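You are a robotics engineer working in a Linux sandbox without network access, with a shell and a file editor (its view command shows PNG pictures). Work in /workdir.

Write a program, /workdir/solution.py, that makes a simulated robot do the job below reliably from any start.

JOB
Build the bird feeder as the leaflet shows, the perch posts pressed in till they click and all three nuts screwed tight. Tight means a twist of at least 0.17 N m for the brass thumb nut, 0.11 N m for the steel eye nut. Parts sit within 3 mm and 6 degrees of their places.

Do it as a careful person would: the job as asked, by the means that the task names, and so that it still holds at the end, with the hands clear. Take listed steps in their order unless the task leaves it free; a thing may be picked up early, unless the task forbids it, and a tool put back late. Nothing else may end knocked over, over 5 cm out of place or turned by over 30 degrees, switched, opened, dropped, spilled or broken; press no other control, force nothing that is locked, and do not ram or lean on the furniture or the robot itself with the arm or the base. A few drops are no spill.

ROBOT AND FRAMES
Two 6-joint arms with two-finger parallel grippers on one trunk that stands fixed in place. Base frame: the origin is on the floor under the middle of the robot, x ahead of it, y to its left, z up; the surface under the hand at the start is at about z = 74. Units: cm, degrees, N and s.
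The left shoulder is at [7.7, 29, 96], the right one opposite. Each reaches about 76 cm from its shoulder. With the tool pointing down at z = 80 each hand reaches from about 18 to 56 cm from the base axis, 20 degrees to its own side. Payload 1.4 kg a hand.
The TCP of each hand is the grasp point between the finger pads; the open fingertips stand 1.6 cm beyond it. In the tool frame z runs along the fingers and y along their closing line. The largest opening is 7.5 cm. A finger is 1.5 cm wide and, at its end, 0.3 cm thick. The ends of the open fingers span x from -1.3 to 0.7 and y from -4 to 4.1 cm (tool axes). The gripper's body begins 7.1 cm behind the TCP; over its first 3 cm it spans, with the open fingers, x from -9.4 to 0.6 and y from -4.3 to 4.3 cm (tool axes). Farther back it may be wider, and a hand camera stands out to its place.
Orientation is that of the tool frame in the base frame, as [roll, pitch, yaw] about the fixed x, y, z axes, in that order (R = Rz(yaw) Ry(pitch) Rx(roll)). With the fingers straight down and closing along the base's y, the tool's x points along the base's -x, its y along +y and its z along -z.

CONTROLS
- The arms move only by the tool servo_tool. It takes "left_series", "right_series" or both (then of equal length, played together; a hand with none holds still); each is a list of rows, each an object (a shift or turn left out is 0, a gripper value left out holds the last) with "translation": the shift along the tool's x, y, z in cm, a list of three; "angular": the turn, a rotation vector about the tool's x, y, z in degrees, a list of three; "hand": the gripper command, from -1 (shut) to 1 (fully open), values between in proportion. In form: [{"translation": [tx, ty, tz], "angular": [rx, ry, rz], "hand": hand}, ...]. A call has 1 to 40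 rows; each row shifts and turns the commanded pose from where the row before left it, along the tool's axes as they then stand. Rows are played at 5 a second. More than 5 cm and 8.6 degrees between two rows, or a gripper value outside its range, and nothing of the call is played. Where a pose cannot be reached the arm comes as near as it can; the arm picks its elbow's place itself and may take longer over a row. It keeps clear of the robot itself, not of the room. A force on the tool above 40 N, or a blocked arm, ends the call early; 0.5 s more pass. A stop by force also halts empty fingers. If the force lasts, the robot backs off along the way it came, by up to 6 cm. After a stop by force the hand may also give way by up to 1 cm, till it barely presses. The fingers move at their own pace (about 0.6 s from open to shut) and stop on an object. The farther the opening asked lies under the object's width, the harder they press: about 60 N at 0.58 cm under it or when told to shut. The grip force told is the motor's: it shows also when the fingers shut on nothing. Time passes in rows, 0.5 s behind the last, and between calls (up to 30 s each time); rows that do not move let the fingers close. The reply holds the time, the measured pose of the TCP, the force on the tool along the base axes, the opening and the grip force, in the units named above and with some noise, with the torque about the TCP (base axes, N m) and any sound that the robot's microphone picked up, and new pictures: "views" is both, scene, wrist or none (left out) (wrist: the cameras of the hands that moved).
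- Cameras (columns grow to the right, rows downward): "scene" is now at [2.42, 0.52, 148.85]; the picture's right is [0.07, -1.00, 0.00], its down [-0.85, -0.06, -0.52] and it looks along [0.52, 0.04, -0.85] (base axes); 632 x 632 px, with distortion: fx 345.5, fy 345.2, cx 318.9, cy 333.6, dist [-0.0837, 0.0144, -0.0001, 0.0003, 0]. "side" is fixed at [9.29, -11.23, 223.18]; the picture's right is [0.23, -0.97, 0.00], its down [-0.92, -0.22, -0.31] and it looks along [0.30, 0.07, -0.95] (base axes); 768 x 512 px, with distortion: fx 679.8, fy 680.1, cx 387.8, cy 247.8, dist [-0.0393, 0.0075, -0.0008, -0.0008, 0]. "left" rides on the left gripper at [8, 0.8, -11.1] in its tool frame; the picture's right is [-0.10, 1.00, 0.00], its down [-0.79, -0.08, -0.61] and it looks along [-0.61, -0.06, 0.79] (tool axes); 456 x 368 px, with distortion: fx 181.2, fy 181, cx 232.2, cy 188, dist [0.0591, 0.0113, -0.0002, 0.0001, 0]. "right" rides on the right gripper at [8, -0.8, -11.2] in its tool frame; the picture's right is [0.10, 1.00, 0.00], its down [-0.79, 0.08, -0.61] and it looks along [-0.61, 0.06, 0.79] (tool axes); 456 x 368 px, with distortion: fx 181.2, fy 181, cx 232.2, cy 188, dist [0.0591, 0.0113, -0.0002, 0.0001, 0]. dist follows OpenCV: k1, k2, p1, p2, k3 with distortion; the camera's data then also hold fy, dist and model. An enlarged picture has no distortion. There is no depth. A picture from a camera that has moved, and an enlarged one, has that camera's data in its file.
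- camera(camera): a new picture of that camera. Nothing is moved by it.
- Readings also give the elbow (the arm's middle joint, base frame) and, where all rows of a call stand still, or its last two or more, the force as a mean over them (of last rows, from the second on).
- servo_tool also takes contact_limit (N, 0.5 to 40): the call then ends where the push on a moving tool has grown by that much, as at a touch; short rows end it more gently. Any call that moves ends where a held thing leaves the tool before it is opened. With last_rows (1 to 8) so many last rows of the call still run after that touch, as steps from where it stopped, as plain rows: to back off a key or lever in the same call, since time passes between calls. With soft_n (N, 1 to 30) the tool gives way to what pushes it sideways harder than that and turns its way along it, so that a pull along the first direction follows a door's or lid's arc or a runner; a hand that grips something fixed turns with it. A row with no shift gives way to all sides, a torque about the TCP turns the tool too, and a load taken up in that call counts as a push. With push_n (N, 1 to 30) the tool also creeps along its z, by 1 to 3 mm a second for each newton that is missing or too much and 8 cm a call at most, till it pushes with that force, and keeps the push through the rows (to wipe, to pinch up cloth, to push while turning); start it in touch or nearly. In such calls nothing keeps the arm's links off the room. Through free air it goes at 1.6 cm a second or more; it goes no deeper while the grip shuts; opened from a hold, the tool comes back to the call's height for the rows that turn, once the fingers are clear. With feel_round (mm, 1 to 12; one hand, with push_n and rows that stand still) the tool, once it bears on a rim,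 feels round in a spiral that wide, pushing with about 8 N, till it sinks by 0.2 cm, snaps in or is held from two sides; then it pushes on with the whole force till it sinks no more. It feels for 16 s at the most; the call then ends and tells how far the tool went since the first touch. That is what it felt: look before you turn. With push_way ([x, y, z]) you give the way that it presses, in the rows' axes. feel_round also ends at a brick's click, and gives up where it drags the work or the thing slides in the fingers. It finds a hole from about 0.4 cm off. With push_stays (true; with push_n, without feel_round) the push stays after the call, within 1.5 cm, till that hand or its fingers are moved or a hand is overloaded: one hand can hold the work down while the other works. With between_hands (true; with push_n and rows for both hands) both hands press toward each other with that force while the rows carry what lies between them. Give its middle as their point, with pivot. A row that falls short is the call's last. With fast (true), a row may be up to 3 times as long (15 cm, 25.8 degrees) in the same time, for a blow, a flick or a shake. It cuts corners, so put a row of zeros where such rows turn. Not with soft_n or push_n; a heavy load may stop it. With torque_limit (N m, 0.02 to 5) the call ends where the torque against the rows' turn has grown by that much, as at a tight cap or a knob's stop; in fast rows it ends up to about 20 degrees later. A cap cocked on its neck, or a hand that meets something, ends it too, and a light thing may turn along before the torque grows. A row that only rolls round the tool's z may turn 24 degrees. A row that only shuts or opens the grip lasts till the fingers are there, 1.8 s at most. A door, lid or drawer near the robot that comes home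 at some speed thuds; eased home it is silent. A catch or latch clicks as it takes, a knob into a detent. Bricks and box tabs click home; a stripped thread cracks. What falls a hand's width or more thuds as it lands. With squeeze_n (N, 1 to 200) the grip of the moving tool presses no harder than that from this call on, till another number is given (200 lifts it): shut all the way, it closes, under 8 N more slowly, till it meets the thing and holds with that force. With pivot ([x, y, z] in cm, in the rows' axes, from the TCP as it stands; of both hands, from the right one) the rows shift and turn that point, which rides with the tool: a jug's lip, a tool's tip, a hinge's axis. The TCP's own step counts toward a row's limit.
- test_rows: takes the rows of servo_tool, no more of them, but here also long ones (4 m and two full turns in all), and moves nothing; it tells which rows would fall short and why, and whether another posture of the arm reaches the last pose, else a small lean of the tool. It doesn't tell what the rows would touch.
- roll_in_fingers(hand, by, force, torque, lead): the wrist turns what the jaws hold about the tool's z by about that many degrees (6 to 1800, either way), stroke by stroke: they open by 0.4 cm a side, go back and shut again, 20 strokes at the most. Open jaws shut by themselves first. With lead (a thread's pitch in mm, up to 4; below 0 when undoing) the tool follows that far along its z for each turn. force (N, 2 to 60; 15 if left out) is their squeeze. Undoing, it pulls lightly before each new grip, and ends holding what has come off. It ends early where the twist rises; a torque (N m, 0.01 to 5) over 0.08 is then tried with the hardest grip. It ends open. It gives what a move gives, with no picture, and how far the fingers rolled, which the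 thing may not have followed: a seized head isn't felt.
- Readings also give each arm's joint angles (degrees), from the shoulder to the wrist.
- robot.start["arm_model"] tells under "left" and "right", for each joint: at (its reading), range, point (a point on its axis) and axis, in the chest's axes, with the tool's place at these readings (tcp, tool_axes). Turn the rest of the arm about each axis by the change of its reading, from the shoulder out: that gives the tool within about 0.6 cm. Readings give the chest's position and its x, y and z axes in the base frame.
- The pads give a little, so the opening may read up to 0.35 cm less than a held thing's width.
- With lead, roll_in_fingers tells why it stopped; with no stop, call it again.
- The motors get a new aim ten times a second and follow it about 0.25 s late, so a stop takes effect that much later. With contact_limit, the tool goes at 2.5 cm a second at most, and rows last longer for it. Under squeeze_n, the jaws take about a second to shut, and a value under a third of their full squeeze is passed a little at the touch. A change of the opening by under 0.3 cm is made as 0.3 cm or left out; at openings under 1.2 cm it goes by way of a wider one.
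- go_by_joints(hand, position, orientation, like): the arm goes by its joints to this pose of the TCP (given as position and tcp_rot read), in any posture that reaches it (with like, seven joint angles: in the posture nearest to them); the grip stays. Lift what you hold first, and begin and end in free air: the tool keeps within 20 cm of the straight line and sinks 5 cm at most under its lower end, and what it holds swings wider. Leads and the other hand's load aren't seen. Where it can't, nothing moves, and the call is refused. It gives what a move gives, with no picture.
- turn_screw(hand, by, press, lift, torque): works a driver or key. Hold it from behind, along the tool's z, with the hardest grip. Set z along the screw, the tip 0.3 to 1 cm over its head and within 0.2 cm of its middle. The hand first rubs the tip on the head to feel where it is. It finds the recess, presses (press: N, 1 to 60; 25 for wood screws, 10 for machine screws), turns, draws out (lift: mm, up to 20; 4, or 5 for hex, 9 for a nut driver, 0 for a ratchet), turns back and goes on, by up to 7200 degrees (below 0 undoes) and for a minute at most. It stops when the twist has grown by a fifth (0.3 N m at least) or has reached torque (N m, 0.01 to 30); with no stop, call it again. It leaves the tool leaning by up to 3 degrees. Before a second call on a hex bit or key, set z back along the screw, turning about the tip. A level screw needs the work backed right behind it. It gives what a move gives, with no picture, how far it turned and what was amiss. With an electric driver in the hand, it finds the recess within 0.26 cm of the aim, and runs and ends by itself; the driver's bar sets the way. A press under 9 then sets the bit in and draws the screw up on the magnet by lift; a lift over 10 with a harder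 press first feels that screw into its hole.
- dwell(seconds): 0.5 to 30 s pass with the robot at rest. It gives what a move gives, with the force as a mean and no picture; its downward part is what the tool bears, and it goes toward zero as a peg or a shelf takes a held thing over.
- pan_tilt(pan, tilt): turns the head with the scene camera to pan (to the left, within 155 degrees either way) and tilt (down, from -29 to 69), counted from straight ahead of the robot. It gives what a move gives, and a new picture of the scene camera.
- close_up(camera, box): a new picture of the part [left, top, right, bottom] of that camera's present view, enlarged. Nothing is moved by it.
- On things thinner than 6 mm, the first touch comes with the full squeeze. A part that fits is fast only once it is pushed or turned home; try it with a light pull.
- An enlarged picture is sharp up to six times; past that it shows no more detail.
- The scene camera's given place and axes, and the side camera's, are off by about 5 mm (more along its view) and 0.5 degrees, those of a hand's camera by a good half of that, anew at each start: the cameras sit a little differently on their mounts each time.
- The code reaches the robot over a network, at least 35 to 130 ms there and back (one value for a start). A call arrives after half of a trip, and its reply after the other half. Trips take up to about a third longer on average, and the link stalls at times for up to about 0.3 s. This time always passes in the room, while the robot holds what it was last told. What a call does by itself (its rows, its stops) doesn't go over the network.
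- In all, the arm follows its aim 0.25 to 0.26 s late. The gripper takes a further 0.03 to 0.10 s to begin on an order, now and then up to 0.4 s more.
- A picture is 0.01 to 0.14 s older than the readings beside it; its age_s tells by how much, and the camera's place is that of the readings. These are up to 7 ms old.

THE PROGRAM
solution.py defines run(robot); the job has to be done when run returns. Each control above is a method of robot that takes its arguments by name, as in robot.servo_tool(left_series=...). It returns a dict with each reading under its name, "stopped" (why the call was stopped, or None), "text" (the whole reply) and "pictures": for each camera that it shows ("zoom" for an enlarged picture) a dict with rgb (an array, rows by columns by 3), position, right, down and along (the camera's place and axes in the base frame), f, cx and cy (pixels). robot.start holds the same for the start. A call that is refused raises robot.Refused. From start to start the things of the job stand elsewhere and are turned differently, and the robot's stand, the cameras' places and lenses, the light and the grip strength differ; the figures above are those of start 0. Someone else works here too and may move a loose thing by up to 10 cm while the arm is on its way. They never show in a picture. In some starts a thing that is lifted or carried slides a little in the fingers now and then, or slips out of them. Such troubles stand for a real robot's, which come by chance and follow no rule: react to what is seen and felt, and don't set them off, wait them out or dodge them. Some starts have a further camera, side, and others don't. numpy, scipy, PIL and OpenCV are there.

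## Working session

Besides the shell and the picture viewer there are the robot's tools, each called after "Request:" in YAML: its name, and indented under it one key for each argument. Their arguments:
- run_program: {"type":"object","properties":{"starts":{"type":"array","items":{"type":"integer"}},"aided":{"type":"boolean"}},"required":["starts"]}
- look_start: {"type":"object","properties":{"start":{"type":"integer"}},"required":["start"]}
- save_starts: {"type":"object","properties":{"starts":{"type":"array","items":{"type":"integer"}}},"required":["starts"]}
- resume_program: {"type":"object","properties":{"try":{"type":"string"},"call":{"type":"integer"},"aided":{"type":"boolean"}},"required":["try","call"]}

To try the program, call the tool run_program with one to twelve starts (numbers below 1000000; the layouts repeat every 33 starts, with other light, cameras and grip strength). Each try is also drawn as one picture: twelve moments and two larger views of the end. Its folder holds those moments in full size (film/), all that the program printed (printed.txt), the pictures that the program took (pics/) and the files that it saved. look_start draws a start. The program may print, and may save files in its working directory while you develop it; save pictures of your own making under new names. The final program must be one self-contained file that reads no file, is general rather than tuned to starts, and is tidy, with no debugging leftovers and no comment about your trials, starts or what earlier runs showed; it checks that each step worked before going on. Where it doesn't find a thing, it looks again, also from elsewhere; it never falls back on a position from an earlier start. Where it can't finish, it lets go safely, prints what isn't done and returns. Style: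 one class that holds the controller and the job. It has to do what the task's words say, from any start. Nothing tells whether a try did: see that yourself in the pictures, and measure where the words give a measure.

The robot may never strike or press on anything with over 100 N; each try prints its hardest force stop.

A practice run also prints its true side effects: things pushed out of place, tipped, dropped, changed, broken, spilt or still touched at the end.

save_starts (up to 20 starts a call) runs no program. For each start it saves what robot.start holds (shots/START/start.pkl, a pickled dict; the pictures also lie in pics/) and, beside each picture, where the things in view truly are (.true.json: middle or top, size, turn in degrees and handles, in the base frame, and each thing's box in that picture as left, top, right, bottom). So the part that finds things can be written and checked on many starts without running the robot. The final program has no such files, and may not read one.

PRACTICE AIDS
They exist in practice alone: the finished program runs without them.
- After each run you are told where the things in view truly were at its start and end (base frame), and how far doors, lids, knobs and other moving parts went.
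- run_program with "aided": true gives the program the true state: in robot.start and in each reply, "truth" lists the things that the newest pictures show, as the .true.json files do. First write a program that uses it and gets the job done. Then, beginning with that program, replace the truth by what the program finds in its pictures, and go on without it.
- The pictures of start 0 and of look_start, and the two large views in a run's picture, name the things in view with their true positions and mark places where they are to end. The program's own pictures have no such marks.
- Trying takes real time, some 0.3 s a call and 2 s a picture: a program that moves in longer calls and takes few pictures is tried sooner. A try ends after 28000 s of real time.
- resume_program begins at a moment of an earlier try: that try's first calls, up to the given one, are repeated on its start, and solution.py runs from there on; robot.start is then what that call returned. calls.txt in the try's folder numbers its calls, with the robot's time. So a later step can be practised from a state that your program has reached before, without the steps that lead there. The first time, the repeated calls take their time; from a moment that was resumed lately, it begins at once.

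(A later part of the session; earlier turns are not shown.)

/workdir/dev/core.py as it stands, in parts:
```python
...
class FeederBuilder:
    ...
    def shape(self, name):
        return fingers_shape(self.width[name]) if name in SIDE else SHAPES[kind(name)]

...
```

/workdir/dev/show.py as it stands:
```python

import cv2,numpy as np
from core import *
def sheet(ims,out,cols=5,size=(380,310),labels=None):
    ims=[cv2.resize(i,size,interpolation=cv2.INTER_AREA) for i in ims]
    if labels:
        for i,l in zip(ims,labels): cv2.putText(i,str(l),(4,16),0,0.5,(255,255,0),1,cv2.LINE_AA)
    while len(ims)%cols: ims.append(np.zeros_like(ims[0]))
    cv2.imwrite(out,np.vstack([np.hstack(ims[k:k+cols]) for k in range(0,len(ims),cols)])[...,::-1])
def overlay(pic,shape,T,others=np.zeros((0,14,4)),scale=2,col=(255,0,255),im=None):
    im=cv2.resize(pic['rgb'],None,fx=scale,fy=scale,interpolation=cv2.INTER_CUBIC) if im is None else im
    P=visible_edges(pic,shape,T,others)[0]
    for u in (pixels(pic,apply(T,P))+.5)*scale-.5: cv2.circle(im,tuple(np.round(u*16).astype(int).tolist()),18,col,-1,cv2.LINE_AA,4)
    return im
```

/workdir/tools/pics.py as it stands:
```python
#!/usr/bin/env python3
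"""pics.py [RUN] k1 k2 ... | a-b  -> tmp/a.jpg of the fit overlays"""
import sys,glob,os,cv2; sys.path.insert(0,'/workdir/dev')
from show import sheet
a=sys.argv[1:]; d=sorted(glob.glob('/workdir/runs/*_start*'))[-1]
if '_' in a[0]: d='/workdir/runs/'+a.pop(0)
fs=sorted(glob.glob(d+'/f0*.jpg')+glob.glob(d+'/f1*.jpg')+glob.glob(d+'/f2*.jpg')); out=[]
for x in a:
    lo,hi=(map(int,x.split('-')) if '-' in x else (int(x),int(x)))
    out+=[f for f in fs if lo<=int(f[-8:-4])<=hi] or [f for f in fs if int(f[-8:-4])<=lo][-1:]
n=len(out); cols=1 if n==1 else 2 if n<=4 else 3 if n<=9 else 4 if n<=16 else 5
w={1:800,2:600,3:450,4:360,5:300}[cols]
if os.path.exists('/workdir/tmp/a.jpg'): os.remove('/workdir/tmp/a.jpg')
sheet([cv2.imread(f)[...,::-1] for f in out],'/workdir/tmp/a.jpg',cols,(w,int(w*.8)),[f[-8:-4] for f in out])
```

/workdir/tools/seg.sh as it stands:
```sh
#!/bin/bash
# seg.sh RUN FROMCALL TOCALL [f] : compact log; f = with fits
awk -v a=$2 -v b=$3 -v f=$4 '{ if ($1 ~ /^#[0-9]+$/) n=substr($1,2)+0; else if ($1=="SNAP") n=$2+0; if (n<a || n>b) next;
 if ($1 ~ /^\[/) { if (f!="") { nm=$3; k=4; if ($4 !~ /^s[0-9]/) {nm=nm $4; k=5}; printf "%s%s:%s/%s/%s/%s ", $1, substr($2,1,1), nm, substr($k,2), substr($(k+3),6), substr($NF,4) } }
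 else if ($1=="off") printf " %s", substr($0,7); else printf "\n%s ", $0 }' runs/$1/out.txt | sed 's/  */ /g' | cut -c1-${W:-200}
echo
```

View /workdir/tmp/a.jpg

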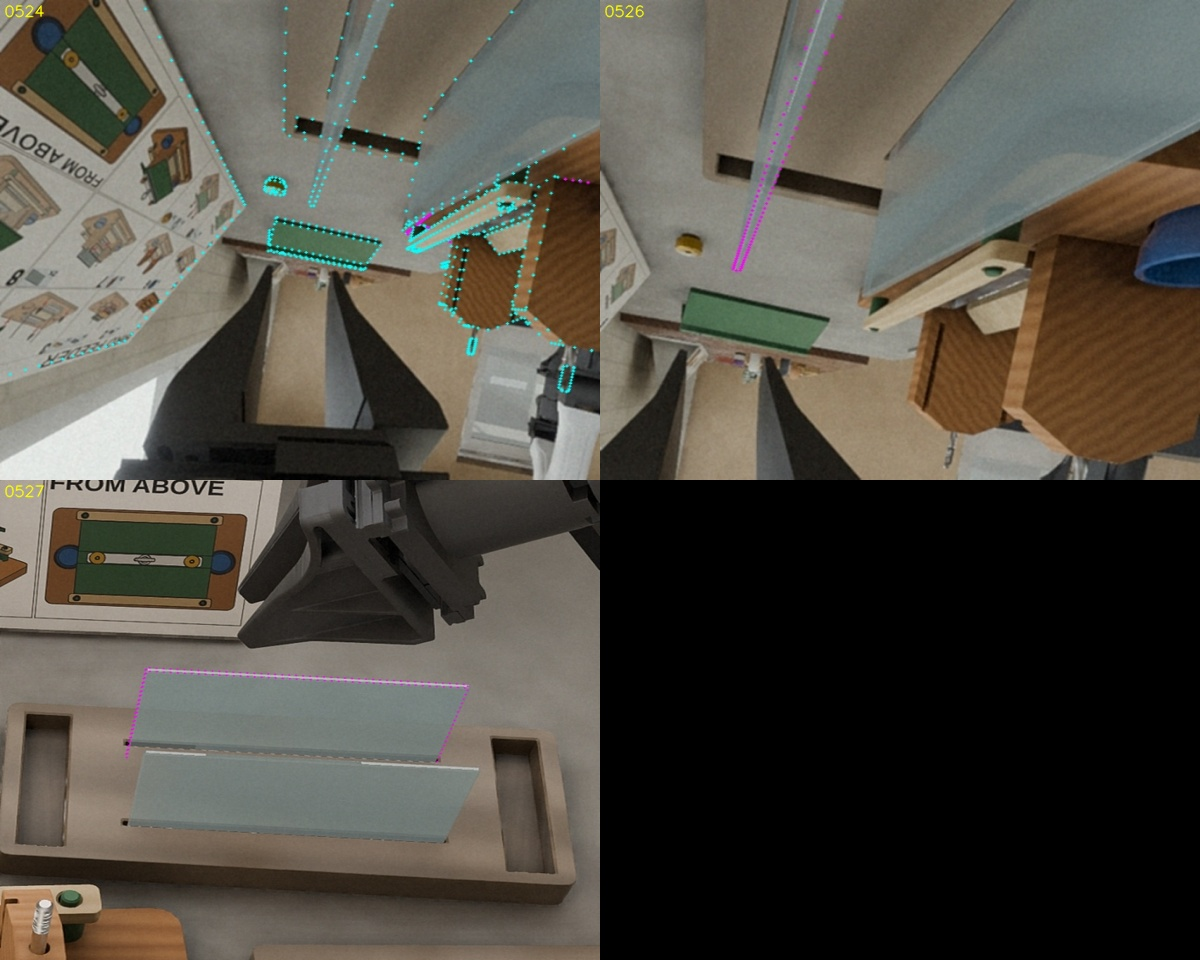

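```bash
cd /workdir; cat src/35_search.py
```

```text
    # ------------------------------------------------------------ finding things

    def learn_table(self, picture):
        """Notes how the table looks to a camera."""
        on_table = np.zeros(picture['rgb'].shape[:2], np.uint8)
        blot(on_table, picture, apply(inv(self.pose(self.eye(picture['camera']))), box((28, 66), (-48, 48), (TABLE,))), 1)
        seen = tones(picture)[on_table > 0][::7]
        seen = seen[seen[:, 0] > np.percentile(seen[:, 0], 85) - 0.5]
        tone = np.median(seen, 0)
        for _ in range(4):
            tone = np.median(seen[np.argsort(np.abs(seen - tone)[:, 1:].sum(1))[:len(seen) // 2]], 0)
        self.table_tone[picture['camera']] = tone

    def learn_extent(self, picture):
        """Notes the usable part of the table: what the things span, and what is seen to be bare in front of them."""
        outline = np.vstack([self.footprint(n, self.pose(n)) for n in self.things])
        ahead = np.arange(max(outline[..., 0].min(), 20), 18, -1.0)
        uv = pixels(picture, apply(inv(self.pose('scene')), box(ahead, range(-36, 37, 4), (TABLE,))))
        off = sample(tones(picture), uv.reshape(len(ahead), -1, 2)) - self.table_tone['scene']
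        bare = (np.abs(off) < [0.35, 0.1, 0.06]).all(2).mean(1) > 0.8
        edge = ahead[np.argmin(np.r_[bare[:-1], False])] + 2
        front = np.float32([[[edge, -36]], [[edge, 36]]])[:2 * (edge < ahead[0])]
        back = np.float32([[[outline[..., 0].max() - 6, y]] for y in (outline[..., 1].min(), outline[..., 1].max())])
        self.table = cv2.convexHull(np.vstack([outline, front, back]))

    def unexplained(self, picture, things):
        """A mask of what the robot and some known things do not hide."""
        view = inv(self.pose(self.eye(picture['camera'])))
        mask = np.ones(picture['rgb'].shape[:2], np.uint8)
        blot(mask, picture, apply(view, PLATE), 0, 4)
        for name in things:
            T = view @ self.pose(name)
            for piece in self.shape(name)['pieces']:
                blot(mask, picture, apply(T, piece), 0, 1 + 0.3 * picture['f'] / max(T[2, 3], 10))
        for h in SIDE:
            F = self.true_links(h)
            bodies = [apply(F[link], corners) for link, corners, _ in ARM_PIECES[h] + [(6, CARRIAGE, None)] if h != picture['camera']]
            for s in (1, -1):
                bodies.append(apply(F[6] @ shift(0, s * self.width[h] / 2, 0), FINGER_CORNERS * [1, s, 1]))
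            for corners in bodies:
                blot(mask, picture, apply(view, corners), 0, 4 + 0.015 * picture['f'] * (picture['camera'] == 'scene'))
        return mask > 0

    def search(self, picture, names, any_way_up=False, on_floor=False):
        """Looks in a picture for those of the named things whose place is not known: on the table, or
        else on the feeder's floor."""
        camera, view = picture['camera'], self.pose(self.eye(picture['camera']))
        relative = tones(picture) - self.table_tone[camera]
        striking = standing_out(picture, picture['f'] / (1.2 * (view[2, 3] - TABLE)))
        in_area = np.zeros(relative.shape[:2], np.uint8)
        blot(in_area, picture, apply(inv(view), apply(self.pose('floor'), SHAPES['floor']['corners']) if on_floor else AREA), 1)
        likes, matches = {}, {}
        for name in [n for n in names if n not in self.things]:
            shape, colour = self.shape(name), self.shape(name)['colour']
            if colour not in likes:
                likes[colour] = likeness(relative, colour) * (striking if colour in ('steel', 'paper') else 1)
            beds = ['floor'] + ['pan'] * (colour != 'steel') if on_floor else []
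            like, free = likes[colour], self.unexplained(picture, [n for n in self.things if kind(n) not in beds])
            places = [T for T in self.slots(name) if name == 'rack' or
                      sample(like, pixels(picture, apply(inv(view) @ T, shape['edges'][None, :, :3]))).mean() > 0.1]
            if any(self.confirm(name, camera, [T], 0.25, 1.5, 0.4) for T in places) or (kind(name) == 'pane' and not any_way_up):
                continue
            ways = rests(name)[:None if any_way_up or kind(name) == 'post' else 1]
            if on_floor:
                ways = [shift(0, 0, SHAPES['floor']['size'][2]) @ T for T in ways]
            elif kind(name) == 'end' and not any_way_up:
                ways = [shift(0, 0, HOLLOW['rack']) @ T for T in ways]
            keys = []
            for area, window in patches(free & (in_area > 0) & (like > 0.4), 3)[:10]:
                scale = picture['f'] / apply(inv(view), ground(picture, view, (window[:2] + window[2:]) / 2, TABLE))[2]
                if area > 0.05 * np.prod(np.sort(shape['size'])[1:]) * scale ** 2:
                    key = (kind(name),) + tuple(window)
                    if key not in matches:
                        matches[key] = match_shape(picture, view, shape, ways, window, like, free)
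                    keys += [key] if matches[key] and matches[key][0][0] > 0.45 else []
            for key in sorted(keys, key=lambda key: 0.2 * self.times_missed(name, matches[key][0][1]) - matches[key][0][0])[:3]:
                poses, best = [], matches[key][0][0]
                for score, T in matches.pop(key):
                    if score > best - 0.15 and all(self.differ(T, other) for other in poses):
                        poses.append(T)
                matches[key] = []
                if self.confirm(name, camera, poses[:4], 0.25 + 0.02 * shape['size'].max(), 4, 0.66 - 0.3 * best):
                    break

    def times_missed(self, name, T):
        """How often a thing of this kind has turned out not to be near a pose."""
        return sum(sort == kind(name) and np.linalg.norm(middle - apply(T, self.shape(name)['middle'])) < 3 for sort, middle in self.mirages)

    def differ(self, A, B):
        far, turned = apart(A, B)
        return far > 0.8 or turned > 20

    def slots(self, name):
        """Free places in the rack or holder where a thing may stand."""
        if name == 'rack':
            return [self.pose(n) @ inv(SLOTS['end'][0]) for n in self.things if kind(n) == 'end']
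        stand = STANDS.get(kind(name))
        places = [self.pose(stand) @ T for T in SLOTS[kind(name)]] if stand in self.things else []
        return [T for T in places if not self.taken(name, T)]

    def taken(self, name, T):
        """Whether a known thing already is where another would be at T."""
        middle = apply(T, self.shape(name)['middle'])
        for other in [n for n in self.things if kind(n) != 'rod' and n != name]:
            planes = moved_solids(self.pose(other), self.shape(other)['solids'], 0.25 * (other not in HOLLOW))
            if np.linalg.norm(apply(self.pose(other), self.shape(other)['middle']) - middle) < 1.5 or (planes @ [*middle, 1]).max(1).min() < 0:
                return True
        return False

    def settle_in_stands(self):
        """Ties what stands in a slot to its rack or holder."""
        for name in self.things:
            stand = STANDS.get(kind(name))
            if stand in self.things and self.parent[name] is None:
                for slot in SLOTS[kind(name)]:
                    T = self.nearest_alike(name, self.pose(stand) @ slot, self.pose(name))
                    far, turned = apart(T, self.pose(name))
                    if far < 1.5 and turned < 10:
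                        self.loosen(name, spread((0, 0, 0.3), 1))
                        self.attach(name, stand)
                        self.measure(name, stand, inv(self.pose(stand)) @ T, spread((0.15, 0.15, 0.03), 1.5))

    def nearest_alike(self, name, T, near):
        """Of the poses in which a thing looks as it does at T, the one nearest to another."""
        R = T[:3, :3].T @ near[:3, :3]
        yaw = heading((R[0, 0] + R[1, 1], R[1, 0] - R[0, 1]))
        span = self.shape(name)['headings']
        return T @ turn(2, yaw if kind(name) in ROUND else span * round(yaw / span))

    def confirm(self, name, camera, poses, place, yaw, needed):
        """Takes a close look at some poses that a thing may have, and enters the best if it fits.  A part that
        was lost may also lie askew, or on the floor."""
        shape = self.shape(name)
        picture = self.zoom(camera, apply(poses[0], shape['corners']), 1.5)
        if picture is None:
            return False
        poses = [self.nearest_alike(name, T, self.value[name]) for T in poses] if name in self.home else poses
        trials = [(T, ()) for T in poses] + [(T, (0.5, 7)) for T in poses if name in self.value and kind(name) in PLACES]
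        fits = [self.fit(picture, name, T, level_spread(T, shape['middle'], place, yaw, *askew)) for T, askew in trials]
        scores = [f['score'] + 0.15 * (f['colour'] - 0.6) - 0.3 * (1 - f['part']) ** 2 - 0.05 * bool(askew) for f, (_, askew) in zip(fits, trials)]
        found, (T, askew) = fits[np.argmax(scores)], trials[np.argmax(scores)]
        self.note('confirm', name, np.round(scores, 2), 'needs %.2f colour %.2f part %.2f' % (needed, found['colour'], found['part']))
        needed = max(needed, 0.55 if name == 'holder' else 0.38) + 0.06 * min(self.times_missed(name, T), 2) * (kind(name) in FASTENED)
        if max(scores) < needed or found['part'] < 0.25 or found['colour'] < 0.15 - 0.09 * (found['score'] > 0.65) \
                or self.taken(name, self.pose(self.eye(camera)) @ found['pose']) \
                or (kind(name) in FASTENED and np.hypot(T[0, 3] - 6, abs(T[1, 3]) - 30) > 80):
            return False
        on_floor = kind(name) in PLACES and self.over_floor(name, T)
        self.enter(name, T, level_spread(T, shape['middle'], 2, 15, *((0.5, 7) if on_floor else askew)))
        self.things.append(name)
        self.accept(picture, name, found)
        if on_floor:
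            self.attach(name, 'floor')
        self.settle_in_stands()
        for k, u in enumerate((7.4, -7.4) if name == 'floor' and 'rod 1' not in self.things else ()):
            self.things.append(f'rod {k + 1}')
            self.seated(f'rod {k + 1}', shift(u, 0, 0), spread((0.02, 0.02, 0.03), 0.05))
        return True

    def over_floor(self, name, T):
        return 'floor' in self.things and (np.abs(apply(inv(self.pose('floor')) @ T, self.shape(name)['middle'])) < [15, 9.5, 99]).all()

    def seated(self, name, place, play):
        self.seat[name] = place
        self.enter(name, place, play, 'floor')

    def survey(self):
        """One sharp picture of the whole work area from the head."""
        tiles = [self.zoom('scene', box(x, y, (TABLE,))) for x in ((16, 46), (46, 88)) for y in ((-58, -20), (-20, 20), (20, 58))]
        return mosaic(self.zoom('scene', np.vstack([AREA, [[92, 0, 102]]])), tiles)

    def forget(self, name):
        self.things.remove(name)
        self.mirages.append((kind(name), apply(self.pose(name), self.shape(name)['middle'])))
        self.seat.pop(name, None)
        self.fast.discard(name)
        self.enter(name, self.pose(name), spread(1, 1))

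    def take_stock(self):
        """Parks the arms, checks from the head that things are where they were, and looks for the others."""
        for hand in SIDE:
            self.park(hand)
        picture = self.survey()
        for name in [n for n in self.things if kind(n) not in ('rod', 'leaflet') and self.parent[n] not in SIDE]:
            if name in HOLLOW:
                self.follow(name)
            elif self.refit(picture, name) is False and self.inspect('scene', name) is False:
                self.forget(name)
        self.search_thoroughly(picture, THINGS)
        self.note('survey', picture)

    def search_thoroughly(self, picture, names):
        """Searches for things as they are laid out, and for those that were lost also as they may have fallen:
        straight into their places, on the table, or on the floor."""
        def lost():
            return [n for n in names if n in self.value and n not in self.things and 'floor' in self.things]

        for name in [n for n in lost() if kind(n) in PLACES and kind(n) not in NUTS]:
            for T in self.pose('floor') @ np.array(self.free_places(name)):
                if np.linalg.norm((T - self.pose(name))[:2, 3]) < 2 and name not in self.things:
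                    self.confirm(name, picture['camera'], [self.nearest_alike(name, T, self.pose(name))], 0.4, 3, 0.55)
        self.search(picture, names)
        for on_floor in (False, True):
            if lost():
                self.search(picture, lost(), True, on_floor)

    def table_points(self):
        """Points just over the bare table, and which of them the head cannot see well."""
        P = box(range(17, 82, 2), range(-54, 55, 2), (TABLE + 0.7,))
        for name in [n for n in self.things if self.parent[n] is None]:
            P = P[gaps_between(P[:, None, :2], self.footprint(name, self.pose(name))[:, 0]) > 0.7]
        view = inv(self.pose('scene'))
        solids = [moved_solids(view @ self.pose(n), self.shape(n)['solids'], 0.4) for n in self.things if self.parent[n] not in SIDE]
        return P, hidden(apply(view, P), np.concatenate(solids + [moved_solids(view, PLATE_SOLID, 1.0)]))

    def viewpoints(self, points):
        """Postures for a look with a hand's camera, as (hand, joint readings, which of some points it sees)."""
        obstacles, found = self.obstacles(), []
        for hand, s in SIDE.items():
            T = np.array([shift(6, 30 * s, z) @ turn(2, -s * swing) @ shift(out) @ turn(1, 180 - lean) @ turn(2, roll)
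                          for z, swing, out, lean, roll in itertools.product(
                              (96, 104), range(-30, 81, 15), (24, 34, 44, 54, 62), (0, 25, 50), (0, 70, -70))])
            T = T[joint_room(self.angles_for(hand, T)) > 5]
            for tool in T[np.minimum(*self.clearances(hand, T, 7.5, obstacles)) > 2.5] if not self.held(hand) else []:
                view = inv(tool @ self.value[hand + ' eye'])
                P = apply(view, points)
                seen = (np.abs(P[:, 0]) < 0.9 * P[:, 2]) & (np.abs(P[:, 1] + 0.25 * P[:, 2]) < 0.55 * P[:, 2])
                seen &= np.linalg.norm(P, axis=1) < 40
                if seen.any():
                    solids = [moved_solids(view, np.array([o[2] for o in obstacles]), 0.3), moved_solids(view @ tool, gripper_solids(7.5), 0.3)]
                    seen[seen] = ~hidden(P[seen], np.concatenate(solids))
                    found.append((hand, self.angles_for(hand, tool), seen))
        return found

    def hunt(self, names):
        """Looks for one of some things: from the head, then with the hands, first where the head cannot see."""
        self.take_stock()
        points, blind = self.table_points()
        worth, views = np.where(blind, 1, 0.03), []
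        for _ in range(14):
            if any(n in self.things for n in names):
                return
            views = views or self.viewpoints(points)
            hand, q, seen = max(views, key=lambda view: worth[view[2]].sum())
            self.park(OTHER[hand])
            self.go(hand, q, 7.5)
            self.look_around(hand)
            best = points[seen & (worth >= 0.5 * worth[seen].max())]
            for side in (best[best[:, 1] <= np.median(best[:, 1])], best[best[:, 1] > np.median(best[:, 1])]):
                picture = self.zoom(hand, side, 4)
                if picture is not None:
                    self.search_thoroughly(picture, THINGS)
                    self.note('hunted', picture)
            worth[seen] *= 0.01
        raise Trouble(f'no {kind(names[0])} is to be seen')
```

```bash
cd /workdir; W=250 tools/seg.sh 046_start111 30 372 | grep -v "lowered\|^SNAP\|probed\|dragged" | head -70
```

```text
#30 6s confirm pan 2 [0.32 0.31 0.71] needs 0.47 colour 0.80 part 1.00 
#31 6s confirm bar [0.81] needs 0.34 colour 0.99 part 1.00 
#32 6s confirm eye [0.67 0.29 0.4 0.38] needs 0.44 colour 0.93 part 0.99 
missing ['post 4'] 
#53 53s before closing [-0. 0.09 0.04 -0.01 -0.01 0. ] [0.2, 0.0, 0.7] 
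#54 54s closed 3.85 3.94 
#56 56s in hand [ 0.01 0.01 -0.02 -0.04 0.24 0.12] 
#56 56s carry wedge zmax 82 
#61 64s put [-0.11 -0.08 -0.12 -0.01 0.01 0. ] [-1.5, 1.4, 1.5] 
#74 88s before closing [-0.08 0.06 0.08 -0. -0. 0. ] [-1.0, -0.4, 0.2] 
#75 90s closed 1.44 1.59 
#77 91s in hand [ 0.11 -0.01 -0.06 0.18 0.36 0.1 ] 
#77 91s carry post 1 zmax 82 
#82 100s put [-0.01 0.06 0.05 0.01 0. -0. ] [-1.7, 0.8, 3.2] 
#96 118s before closing [ 0.12 -0.08 -0.07 0.01 0.01 0. ] [1.8, 1.6, 2.0] 
#97 120s closed 2.38 2.46 
#99 122s hub 0.6511652720314297 0.4034799141109203 
#100 122s in hand [ 0.09 -0.01 0.03 0.16 -0.18 -0.02] 
#100 122s carry thumb 2 zmax 82 
#105 130s put [ 0.07 0.04 -0.03 0. 0. 0. ] [-0.9, -0.6, 5.3] 
#119 150s before closing [-0.09 -0.08 0.08 0. -0. 0. ] [-1.5, 1.2, 1.7] 
#120 152s closed 3.95 3.96 
#122 154s in hand [-0.02 -0.01 -0.06 -0.2 0.15 0.21] 
#122 154s carry pan 1 zmax 80 
#127 162s put [ 0.2 -0.01 0.12 0. -0. -0. ] [-2.0, -0.4, 2.6] 
#131 166s drag floor [-13. 0. 0.] None 
#131 166s SETBACK there is no hold on the floor [('install', 3041), ('bring_floor_in_reach', 2864), ('ease', 2847), ('drag', 2792)] 
missing ['post 4'] 
#145 177s MOVE wedge right table cost 10.4 w3.9 tilt 10 slant 0 to [42. 6. 74.] grasp at [ 0.19 -0. 1.83] 
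#153 195s before closing [-0.07 0.03 0.09 -0. -0.01 0. ] [-0.2, -0.1, 1.4] 
#154 196s closed 3.85 3.94 
#156 198s in hand [ 0.09 0. -0.06 0.1 0.38 0. ] 
#156 198s carry wedge zmax 80 
#161 205s put [-0.03 0.1 0.01 0. -0. -0. ] [-1.3, -1.6, 2.9] 
#165 209s MOVE wedge left table cost 9.9 w3.9 tilt 0 slant 0 to [42. 17. 74.] grasp at [-0.1 0. 1.85] 
#177 233s before closing [ 0.02 -0.02 -0.02 0. -0. -0. ] [-2.0, 2.1, 1.0] 
#178 234s closed 3.85 3.94 
#180 236s in hand [ 0.1 -0.01 0.02 0.3 0.52 0.03] 
#180 236s carry wedge zmax 80 
#185 244s put [ 0.03 -0.02 0.1 0. -0. 0. ] [-1.3, 0.7, 2.2] 
#189 248s MOVE wedge left table cost 9.7 w3.9 tilt 10 slant 0 to [43. 13. 74.] grasp at [-0.19 0. 1.83] 
#198 255s before closing [ 0.05 0.06 0.14 -0. -0. 0. ] [0.2, 0.2, 1.9] 
#199 257s closed 3.85 3.94 
#201 258s in hand [ 0.01 0. -0.11 -0.85 0.41 0.05] 
#201 258s carry wedge zmax 80 
#206 266s put [-0.03 0.04 0.01 -0. 0. -0. ] [0.0, -0.6, 2.3] 
#210 270s MOVE wedge left table cost 10.2 w3.9 tilt 5 slant 0 to [41. 23. 74.] grasp at [-0.14 0. 1.84] 
#219 277s before closing [-0.07 0.06 0.1 0. 0. -0. ] [-0.8, 0.6, -0.3] 
#220 279s closed 3.85 3.94 
#222 281s in hand [ 0.08 -0. -0.07 0.26 0.25 -0.03] 
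#222 281s carry wedge zmax 80 
#227 289s put [ 0.03 -0.07 0.04 0. -0. 0. ] [-0.2, 0.3, 3.5] 
#231 294s MOVE wedge left table cost 10.1 w3.9 tilt 10 slant 0 to [46. 12. 74.] grasp at [ 0.19 -0. 1.83] 
#239 304s before closing [-0.08 0.01 0.13 0. -0. -0.01] [-0.9, 1.5, 2.2] 
#240 306s closed 3.85 3.94 
#242 308s in hand [ 0.09 0.01 -0.1 0.39 0.26 0.03] 
#242 308s carry wedge zmax 80 
#247 315s put [-0.04 0.05 0.03 0. 0. 0. ] [-3.8, 1.4, 2.5] 
#251 319s MOVE wedge left table cost 9.7 w3.9 tilt 5 slant 0 to [43. 13. 74.] grasp at [ 0.14 -0. 1.84] 
#259 326s before closing [ 0.04 -0.06 0.09 0.01 0. -0. ] [-0.6, 0.2, 0.3] 
#260 328s closed 3.85 3.94 
#262 329s in hand [-0.01 0.01 -0.08 -0.3 0.02 -0.05] 
#262 329s carry wedge zmax 80 
#267 336s put [ 0.1 0.03 0.05 0. 0. -0. ] [0.6, 0.1, 3.4] 
#271 341s MOVE wedge left table cost 10.0 w3.9 tilt 0 slant 0 to [41. 23. 74.] grasp at [ 0.1 -0. 1.85] 
#279 346s before closing [-0.05 -0.03 0.06 -0. 0. -0. ] [0.5, -0.1, 0.8] 
#280 348s closed 3.85 3.94 
#282 350s in hand [ 0.05 0. -0.06 0.46 -0.01 -0.01] 
#282 350s carry wedge zmax 80 
```

View /workdir/runs/046_start111/survey33.jpg

```text
The path /workdir/runs/046_start111/survey33.jpg does not exist. Please provide a valid path.
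```

```bash
cd /workdir; ls runs/046_start111 | grep -v '^f0'; W=250 tools/seg.sh 046_start111 330 372 | grep -v "lowered\|probed\|dragged" | head -20; ls -d runs/*_start12 runs/*_start45 runs/*_start78
```

```text
calls.txt
film
film.png
moves.txt
out.txt
pics
printed.txt
snap0044.pkl
snap0131.pkl
snap0333.pkl
snap0348.pkl
snap0360.pkl
snap0372.pkl
solution.py
survey144.jpg
survey32.jpg
survey347.jpg
survey359.jpg
survey371.jpg

#333 405s SETBACK wedge cannot be brought to its place [('install', 3055)] 
SNAP 333 setback t=405 wall 616 cpu 40 {'servo_tool': 366, 'pan_tilt': 2, 'close_up': 165, 'go_by_joints': 16} 
#347 414s confirm wedge [0.71 0.71 0.68 0.68] needs 0.38 colour 0.56 part 1.00 
missing ['post 4'] 
#348 414s SETBACK there is no place to put rail 1 [('install', 3041), ('bring_floor_in_reach', 2864), ('ease', 2847), ('drag', 2788), ('clear_lane', 2783), ('set_aside', 2829)] 
SNAP 348 setback t=414 wall 642 cpu 46 {'servo_tool': 371, 'pan_tilt': 2, 'close_up': 179, 'go_by_joints': 16} 
missing ['post 4'] 
#360 422s SETBACK there is no place to put rail 1 [('install', 3041), ('bring_floor_in_reach', 2864), ('ease', 2847), ('drag', 2788), ('clear_lane', 2783), ('set_aside', 2829)] 
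SNAP 360 setback t=422 wall 662 cpu 50 {'servo_tool': 373, 'pan_tilt': 2, 'close_up': 193, 'go_by_joints': 16} 
missing ['post 4'] 
#372 429s SETBACK there is no place to put rail 1 [('install', 3041), ('bring_floor_in_reach', 2864), ('ease', 2847), ('drag', 2788), ('clear_lane', 2783), ('set_aside', 2829)] 
SNAP 372 setback t=429 wall 683 cpu 55 {'servo_tool': 375, 'pan_tilt': 2, 'close_up': 207, 'go_by_joints': 16} 
Traceback (most recent call last): 
 File "/workdir/dev/core.py", line 3085, in persist 
 task(*arguments) 
 ~~~~^^^^^^^^^^^^ 
 File "/workdir/dev/core.py", line 3041, in install 
 self.bring_floor_in_reach(names[0]) 
 ~~~~~~~~~~~~~~~~~~~~~~~~~^^^^^^^^^^ 
runs/032_start12
runs/034_start12
runs/035_start12
runs/036_start12
runs/038_start12
runs/039_start12
runs/044_start45
runs/045_start78
```

View /workdir/runs/046_start111/survey32.jpg

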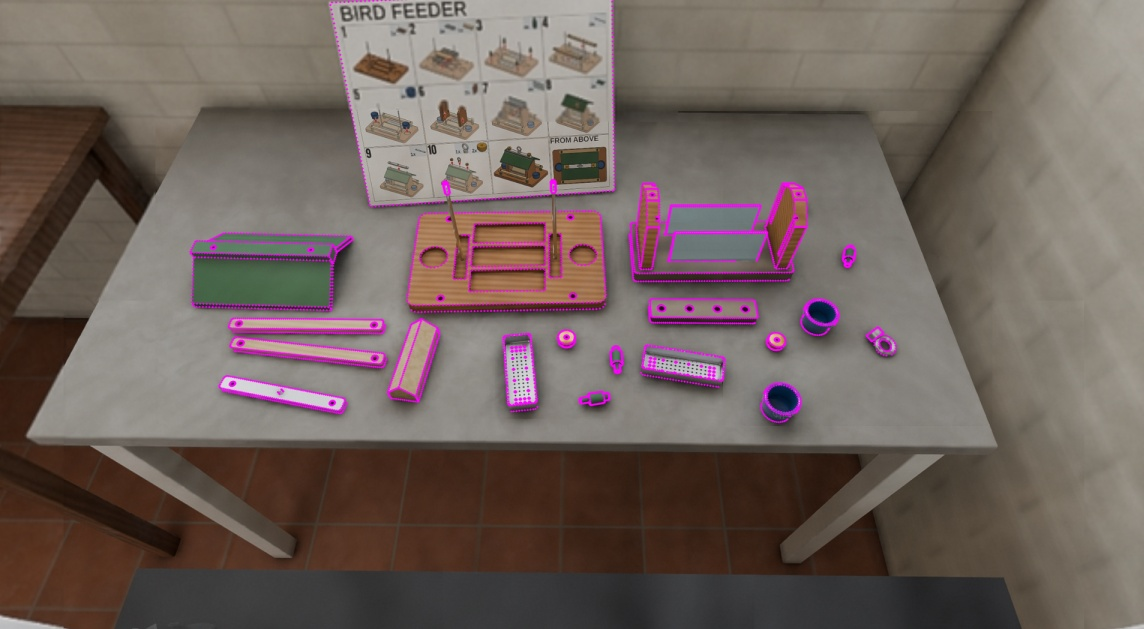

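View /workdir/runs/046_start111/survey347.jpg

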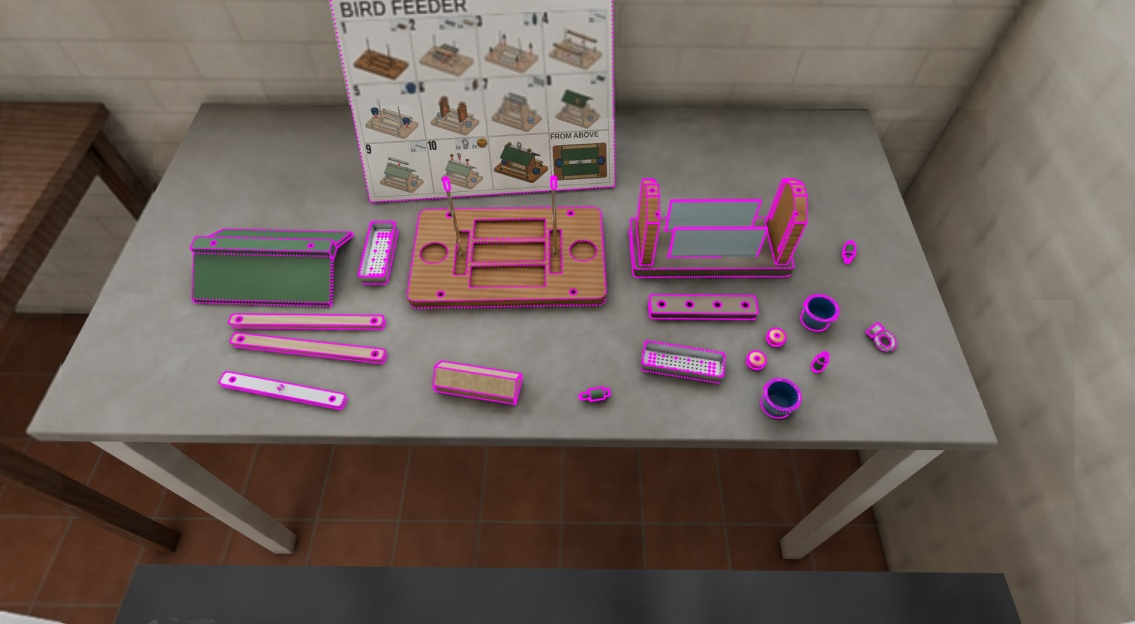

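```bash
cd /workdir; grep -h "drag\|SETBACK\|built" runs/045_start78/out.txt runs/044_start45/out.txt | grep -v dragged | cut -c1-200 | head -30
```

```text
#133 134s SETBACK wedge is not where it was [('install', 3010), ('carry_out', 2381), ('deliver', 2388), ('put_down', 2375), ('make_sure', 2217)]
#197 211s drag floor [-13.   0.   0.] ('floor', 'left', np.float64(7.3420251638193))
#270 290s SETBACK pan 1 is not where it was [('install', 3010), ('carry_out', 2381), ('deliver', 2388), ('put_down', 2375), ('make_sure', 2217)]
#414 458s drag floor [-10.  -1.   0.] ('pan 1', 'left', np.float64(1.9862811182459312))
#569 650s SETBACK post 4 cannot be brought to its place [('install', 3013)]
#582 660s SETBACK post 4 cannot be brought to its place [('install', 3013)]
#593 666s SETBACK post 4 cannot be brought to its place [('install', 3013)]
#605 673s SETBACK post 4 cannot be brought to its place [('install', 3013)]
#616 679s SETBACK post 4 cannot be brought to its place [('install', 3013)]
    elif w[0]=='setback': print('#%d %.0fs SETBACK'%(s.robot.n,s.robot.t),w[1],[(f.name,f.lineno) for f in traceback.extract_tb(w[1].__traceback__)[1:]] if isinstance(w[1],Trouble) else traceback.form
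#125 155s drag floor [-13.   0.   0.] ('floor', 'left', np.float64(6.88946149197027))
#336 433s drag floor [-10.  -1.   0.] ('floor', 'left', np.float64(3.846933607786322))
#459 616s SETBACK post 2 sits badly in the fingers [('install', 2961), ('carry_out', 2351), ('deliver', 2357)]
#470 626s SETBACK post 2 sits badly in the fingers [('install', 2946), ('deliver', 2357)]
#568 748s drag rack [0. 6. 0.] ('end 2', 'right', np.float64(1.1076971510450764))
#645 900s SETBACK post 4 is not where it was [('install', 2961), ('carry_out', 2348), ('pick', 2233), ('close_on', 2206), ('make_sure', 2188)]
#715 1010s SETBACK post 4 is not where it was [('install', 2961), ('carry_out', 2348), ('pick', 2233), ('close_on', 2206), ('make_sure', 2188)]
#761 1074s SETBACK post 4 cannot be brought to its place [('install', 2964)]
#774 1119s SETBACK post 4 cannot be brought to its place [('install', 2964)]
#785 1119s SETBACK post 4 cannot be brought to its place [('install', 2964)]
    elif w[0]=='setback': print('#%d %.0fs SETBACK'%(s.robot.n,s.robot.t),w[1],[(f.name,f.lineno) for f in traceback.extract_tb(w[1].__traceback__)[1:]] if isinstance(w[1],Trouble) else traceback.form
```

```bash
cd /workdir; W=250 tools/seg.sh 046_start77 368 410 f | grep -v "lowered\|probed\|dragged" | head -40; ls runs/046_start77 | grep survey
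```

```text
#368 486s press [30.34 -9.54 78.19] [0.8, -2.2, 12.7] 0 
#369 487s press [30.32 -9.55 78.05] [0.8, -0.4, 15.0] 1 
SNAP 372 ('fasten', ('post 1',)) t=491 wall 763 cpu 75 {'servo_tool': 427, 'pan_tilt': 2, 'close_up': 213, 'go_by_joints': 15} 
#372 491s MOVE post 4 right table cost 11.2 w1.6 tilt 50 slant 31 to [26. -2.02 74.8 ] grasp at [0. 0.83 1.07] [216]s:rack/0.78/0.04/1 
#373 491s way post 4 6.4 (np.float64(10.4), array([-3.63, -4.78, 0. ])) [217]r:ALL/0.69/0.83/16 [218]r:post4/0.68/0.16/3 [219]r:post4/0.64/0.07/1 [220]r:post4/0.65/0.05/1 
#382 531s before closing [ 0.08 -0. 0. 0.01 0. -0. ] [-3.0, 0.8, 0.4] 
#383 532s closed 1.44 1.59 [221]r:post4/0.59/0.19/4 
#385 534s in hand [ -0.18 0.01 0.14 0.2 -13.2 0.23] 
#385 534s SETBACK post 4 sits badly in the fingers [('install', 3050), ('carry_out', 2412), ('deliver', 2418)] 
SNAP 385 setback t=534 wall 826 cpu 96 {'servo_tool': 453, 'pan_tilt': 2, 'close_up': 223, 'go_by_joints': 15} 
#387 537s carry post 4 zmax 89 [222]s:floor/0.84/0.02/0 [223]s:roof/0.72/0.04/0 [224]s:end1/0.76/0.04/1 [225]s:rack/0.71/0.05/1 [226]s:end2/0.81/0.01/0 [227]s:pane1/0.85/0.01/0 [228]s:pane2/0.83/0.02/0 [229]s:rail1/0.85/0.01/0 [230]s:rail2/0.86/0.01/
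missing [] 
#398 547s SETBACK post 4 sits badly in the fingers [('install', 3035), ('deliver', 2418)] 
SNAP 398 setback t=547 wall 863 cpu 100 {'servo_tool': 470, 'pan_tilt': 2, 'close_up': 234, 'go_by_joints': 15} [244]s:floor/0.83/0.02/0 [245]s:roof/0.72/0.04/0 [246]s:end1/0.76/0.01/0 [247]s:rack/0.71/0.04/0 [248]s:end2/0.81/0.00/0 [249]s:pane1/0.85
missing [] 
#408 551s SETBACK there is no place to put post 4 [('recover', 3076), ('set_aside', 2829)] 
SNAP 408 setback t=551 wall 882 cpu 105 {'servo_tool': 473, 'pan_tilt': 2, 'close_up': 245, 'go_by_joints': 15} [266]s:floor/0.83/0.02/0 [267]s:roof/0.72/0.04/0 [268]s:end1/0.76/0.01/0 [269]s:rack/0.71/0.04/0 [270]s:end2/0.82/0.00/0 [271]s:pane1/0.84
missing [] 

survey121.jpg
survey33.jpg
survey398.jpg
survey408.jpg
survey418.jpg
survey428.jpg
```

```bash
cd /workdir; cat src/27_grips.py
```

```text
# ---------------------------------------------------------------- grips and places

def along(offsets, z, width, penalty):
    return [((u * s, 0, z), Y, width, penalty * u) for u in offsets for s in ((1, -1) if u else (1,))]


# Where each kind may be pinched: point, closing axis, width, and how much worse that is than the best.
GRIPS = dict(pan=along((0, 2, 3.5, 4.7), 1.45, 3.96, 0.1) + [((u, 0, 1.3), X, 0.15, 1.6) for u in (5.63, -5.63)]
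             + [((0, v, 1.3), Y, 0.15, 2.0) for v in (1.91, -1.91)],
             wedge=along((0, 2, 3.5, 4.7), 1.35, 3.94, 0.12),
             post=[((0, 0, z), X, 1.59, 0) for z in (1.75, 2.1)] + [((0, 0, 2.03), UP, 4.05, 0.6), ((0, 0, 0.4), X, 0.99, 4), ((0, 0, 3.55), X, 0.79, 4)],
             rail=along((0, 2.5, 5), 0.6, 1.8, 0.15), cup=[((0, 0, 2.35), X, 4.82, 0)],
             roof=along((0, 2, 4.5), 5.15, 2.4, 0.5), bar=along((0, 2.5, 4.5), 0.5, 1.98, 0.15),
             end=[((0, 0, 11.3), X, 1.79, 0)] + [((0, y, 10), X, 1.79, 0.2) for y in (2.6, -2.6)],
             pane=along((0, 2.5, 4.5), 6.8, 0.3, 0.12), thumb=[((0, 0, 0.95), X, 2.46, 0)],
             eye=[((0, 0, 3.2), Y, 0.66, 0), ((0, 0, 0.55), X, 2.0, 0), ((0, 0, 2.15), UP, 4.3, 2)]
             + [((0, 0, 2.69), turn(1, a)[:3, 0], 3.22, 1.5) for a in (0, 20, -20, 40, -40)],
             holder=along((0, 2, 4), 0.8, 3.4, 0.1), rack=[((u, 0, 1.3), X, 0.86, 0) for u in (12.03, -12.03)],
             floor=[((0, v, 1.35), Y, 2.48, 0) for v in (8.26, -8.26)] + [((u, 0, 1.35), X, 1.05, 0) for u in (14.48, -14.48)])
HOLLOW = dict(floor=0.97, rack=0.6)    # how high the bottoms of their recesses are
# For turning a nut: the fingers' opening, the height of their pinch, and the twist (N m) to end with.
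WRENCH = dict(thumb=(3.3, 1.1, 0.26), eye=(4.3, 2.8, 0.19))
PITCH = 0.1

# Points of the pads (x, z) that may take the pinch, the best first, each with its cost.
PAD = np.array([(-0.1, 0.2), (-0.1, 0.5), (-0.1, 0.8), (0.2, 0.8), (-0.5, 0.8), (-0.1, 1.05), (0.2, 1.05), (-0.45, 1.05),
                (-0.1, 1.25), (0.25, 1.25), (-0.45, 1.25), (0.35, 1.38)])
PAD = np.c_[PAD, 0.8 * PAD[:, 1] + 0.5 * np.abs(PAD[:, 0] + 0.1) + 3 * np.maximum(PAD[:, 1] - 1.1, 0)]


def fitting(poses, keep_above, rises, x=0.0, y=0.0):
    return Fitting(poses, keep_above, rises, np.unique([(x, y, 0), (-x, -y, 0)], axis=0))


# For each kind, in the leaflet's order: its places on the floor, the height on the part that fingers must stay above there,
# the heights above the place at which it meets a hole, rod or groove, and its points that meet them.
Fitting = collections.namedtuple('Fitting', 'poses keep_above rises feet')
PLACES = dict(wedge=fitting([shift(0, 0, 0.97)], 0.8, [0.73], 5.7),
              pan=fitting([shift(0, v, 0.97) for v in (4.9, -4.9)], 0.8, [0.73], 5.7),
              post=fitting([shift(u, v, 0.97) for u in (10, -10) for v in (8.2, -8.2)], 0.78, [0.73]),
              rail=fitting([shift(0, v, 3.74) for v in (8.2, -8.2)], 0, [1.28], 10),
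              cup=fitting([shift(u, 0, 0.97) for u in (11.8, -11.8)], 0.8, [0.73]),
              end=fitting([turn(2, a) @ shift(-7.4, 0, 0.97) for a in (0, 180)], 1.4, [15.93, 0.73], 0, 4.4),
              pane=fitting([shift(0, v, 3.97) for v in (3.39, -3.39)], 1.4, [8.0], 6.9),
              roof=fitting([shift(0, 0, 9.77)], 4.45, [3.43], 7.4), bar=fitting([shift(0, 0, 15.27)], 0, [1.63], 7.4),
              thumb=fitting([shift(u, 0, 16.06) for u in (7.4, -7.4)], 0.3, [0.84]), eye=fitting([shift(0, 0, 16.06)], 0, [0.8]))


def alike(name):
    """The turns that leave a thing looking the same."""
    return turn(2, np.arange(0, 360, 15 if kind(name) in ROUND else SHAPES[kind(name)]['headings']))


def grasps(name, planes, pads=PAD):
    """Tool poses in a part's frame, each as deep as some planes (normal, height) under the fingers allow;
    with their widths and costs."""
    found, planes = [], planes + [(UP, PLACES['roof'].keep_above)] * (name == 'roof')
    for point, y, width, cost in GRIPS[kind(name)]:
        z = unit(np.cross(y, Y if abs(y[1]) < 0.5 else X))
        sides = alike(name) if kind(name) in ROUND and not y[2] else turn(2, [0, 180])[:2 - bool(y[2])]
        G = shift(*point) @ sides @ frame(np.c_[np.cross(y, z), y, z], np.zeros(3))
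        G = (np.concatenate([G, G @ turn(2, 180)]) if y[2] else G)[:, None] @ turn(1, np.arange(0, 360, 5))
        G = G.reshape(-1, 1, 4, 4) @ np.array([shift(-x, 0, -z) for x, z, _ in pads])
        fine = np.ones(G.shape[:2], bool)
        for normal, height in planes:
            lean = np.abs(G[..., :3, 1] @ normal)
            lowest = (carried(G.reshape(-1, 4, 4), FINGER_CORNERS * [1, 0, 1]) @ normal).min(1).reshape(fine.shape)
            lowest -= np.where(lean > 0.07, lean * (width / 2 + 0.85), 0)
            fine &= (lowest > height + 0.13) & (G[..., :3, 2] @ normal < -0.4) & ((lean < 0.2) | ((lean > 0.45) & (name == 'wedge')))
        costs = np.where(fine, cost + pads[:, 2], np.inf)
        found += [(g[c.argmin()], width, c.min()) for g, c in zip(G, costs) if c.min() < np.inf]
    return [np.array(column) for column in zip(*found)] or [np.zeros((0, 4, 4)), np.zeros(0), np.zeros(0)]


def slanted(T, widths, pinch_height, skews, tips):
    """Tool poses turned about the vertical and tipped sideways against their grasps, which a light part
    follows as the fingers shut; with the openings that they need and their costs."""
    skew, tip = (a.ravel() for a in np.meshgrid(skews, tips))
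    facing = turn(2, heading(T[:, :3, 1].T) - 90)
    facing[:, :3, 3] = carried(T, np.array([[0, 0, 1.0]]))[:, 0]
    S = facing[:, None] @ turn(2, skew) @ turn(0, tip) @ (inv(facing) @ T)[:, None]
    a, b = np.abs(skew) * DEG, np.abs(tip) * DEG
    openings = np.minimum(widths[:, None] / np.cos(a) / np.cos(b) + 2.0 * np.tan(a) + 1.1, 7.5)
    lowest = (S[..., 2, :3] @ (FINGER_CORNERS * [1, 0, 1]).T).min(-1) + S[..., 2, 3]
    rise = np.maximum(TABLE + 0.12 - lowest + np.abs(S[..., 2, 1]) * (openings / 2 + 0.3), 0) * (b > 0)
    S[..., 2, 3] += rise
    catches = ((b == 0) | (lowest + rise < pinch_height - 0.15)) & ((a == 0) | (widths[:, None] < 4))
    return S, openings, np.where(catches, 3.5 * a + 8 * b + 12 * b ** 2 + (a + b > 0), np.inf)


def some_rows(stances, chosen):
    return dict(stances, **{key: stances[key][chosen] for key in ('poses', 'widths', 'cost', 'checked')})


def run_lengths(fine):
    """For each entry along the last axis, how many entries in a row are true from it backward, round the end."""
    return np.cumprod([np.roll(fine, k, -1) for k in range(fine.shape[-1])], 0).sum(0)


def ground_under(T, height=TABLE):
    """A level plane of the room as (normal, height) in the frame of a thing at T."""
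    return T[2, :3], height - T[2, 3]


def lies_sunk(name, T):
    """Whether a small part at T lies deep in a pan or in a recess of the floor."""
    heights = apply(T, SHAPES[kind(name)]['corners'])[:, 2] - TABLE
    return kind(name) in ('post',) + NUTS and 0.5 < heights.min() < 1.35 and heights.max() < 3.2


def bed_of(name, T):
    """The level that the fingers must stay above when they take a part at T, in its frame."""
    lowest = apply(T, SHAPES[kind(name)]['corners'])[:, 2].min()
    return ground_under(T, TABLE if lowest < TABLE + 0.5 else lowest if lies_sunk(name, T) else max(lowest, TABLE + 1.7))
```

```bash
cd /workdir; python3 tools/pics.py 046_start77 217-221; python3 - <<'E'
import cv2
a=cv2.imread('/workdir/tmp/a.jpg'); s=cv2.imread('/workdir/runs/046_start77/survey33.jpg')
s=cv2.resize(s,(a.shape[1],int(s.shape[0]*a.shape[1]/s.shape[1])))
import numpy as np
cv2.imwrite('/workdir/tmp/a.jpg',np.vstack([a,s]))
E
```

```text
(no output)
```

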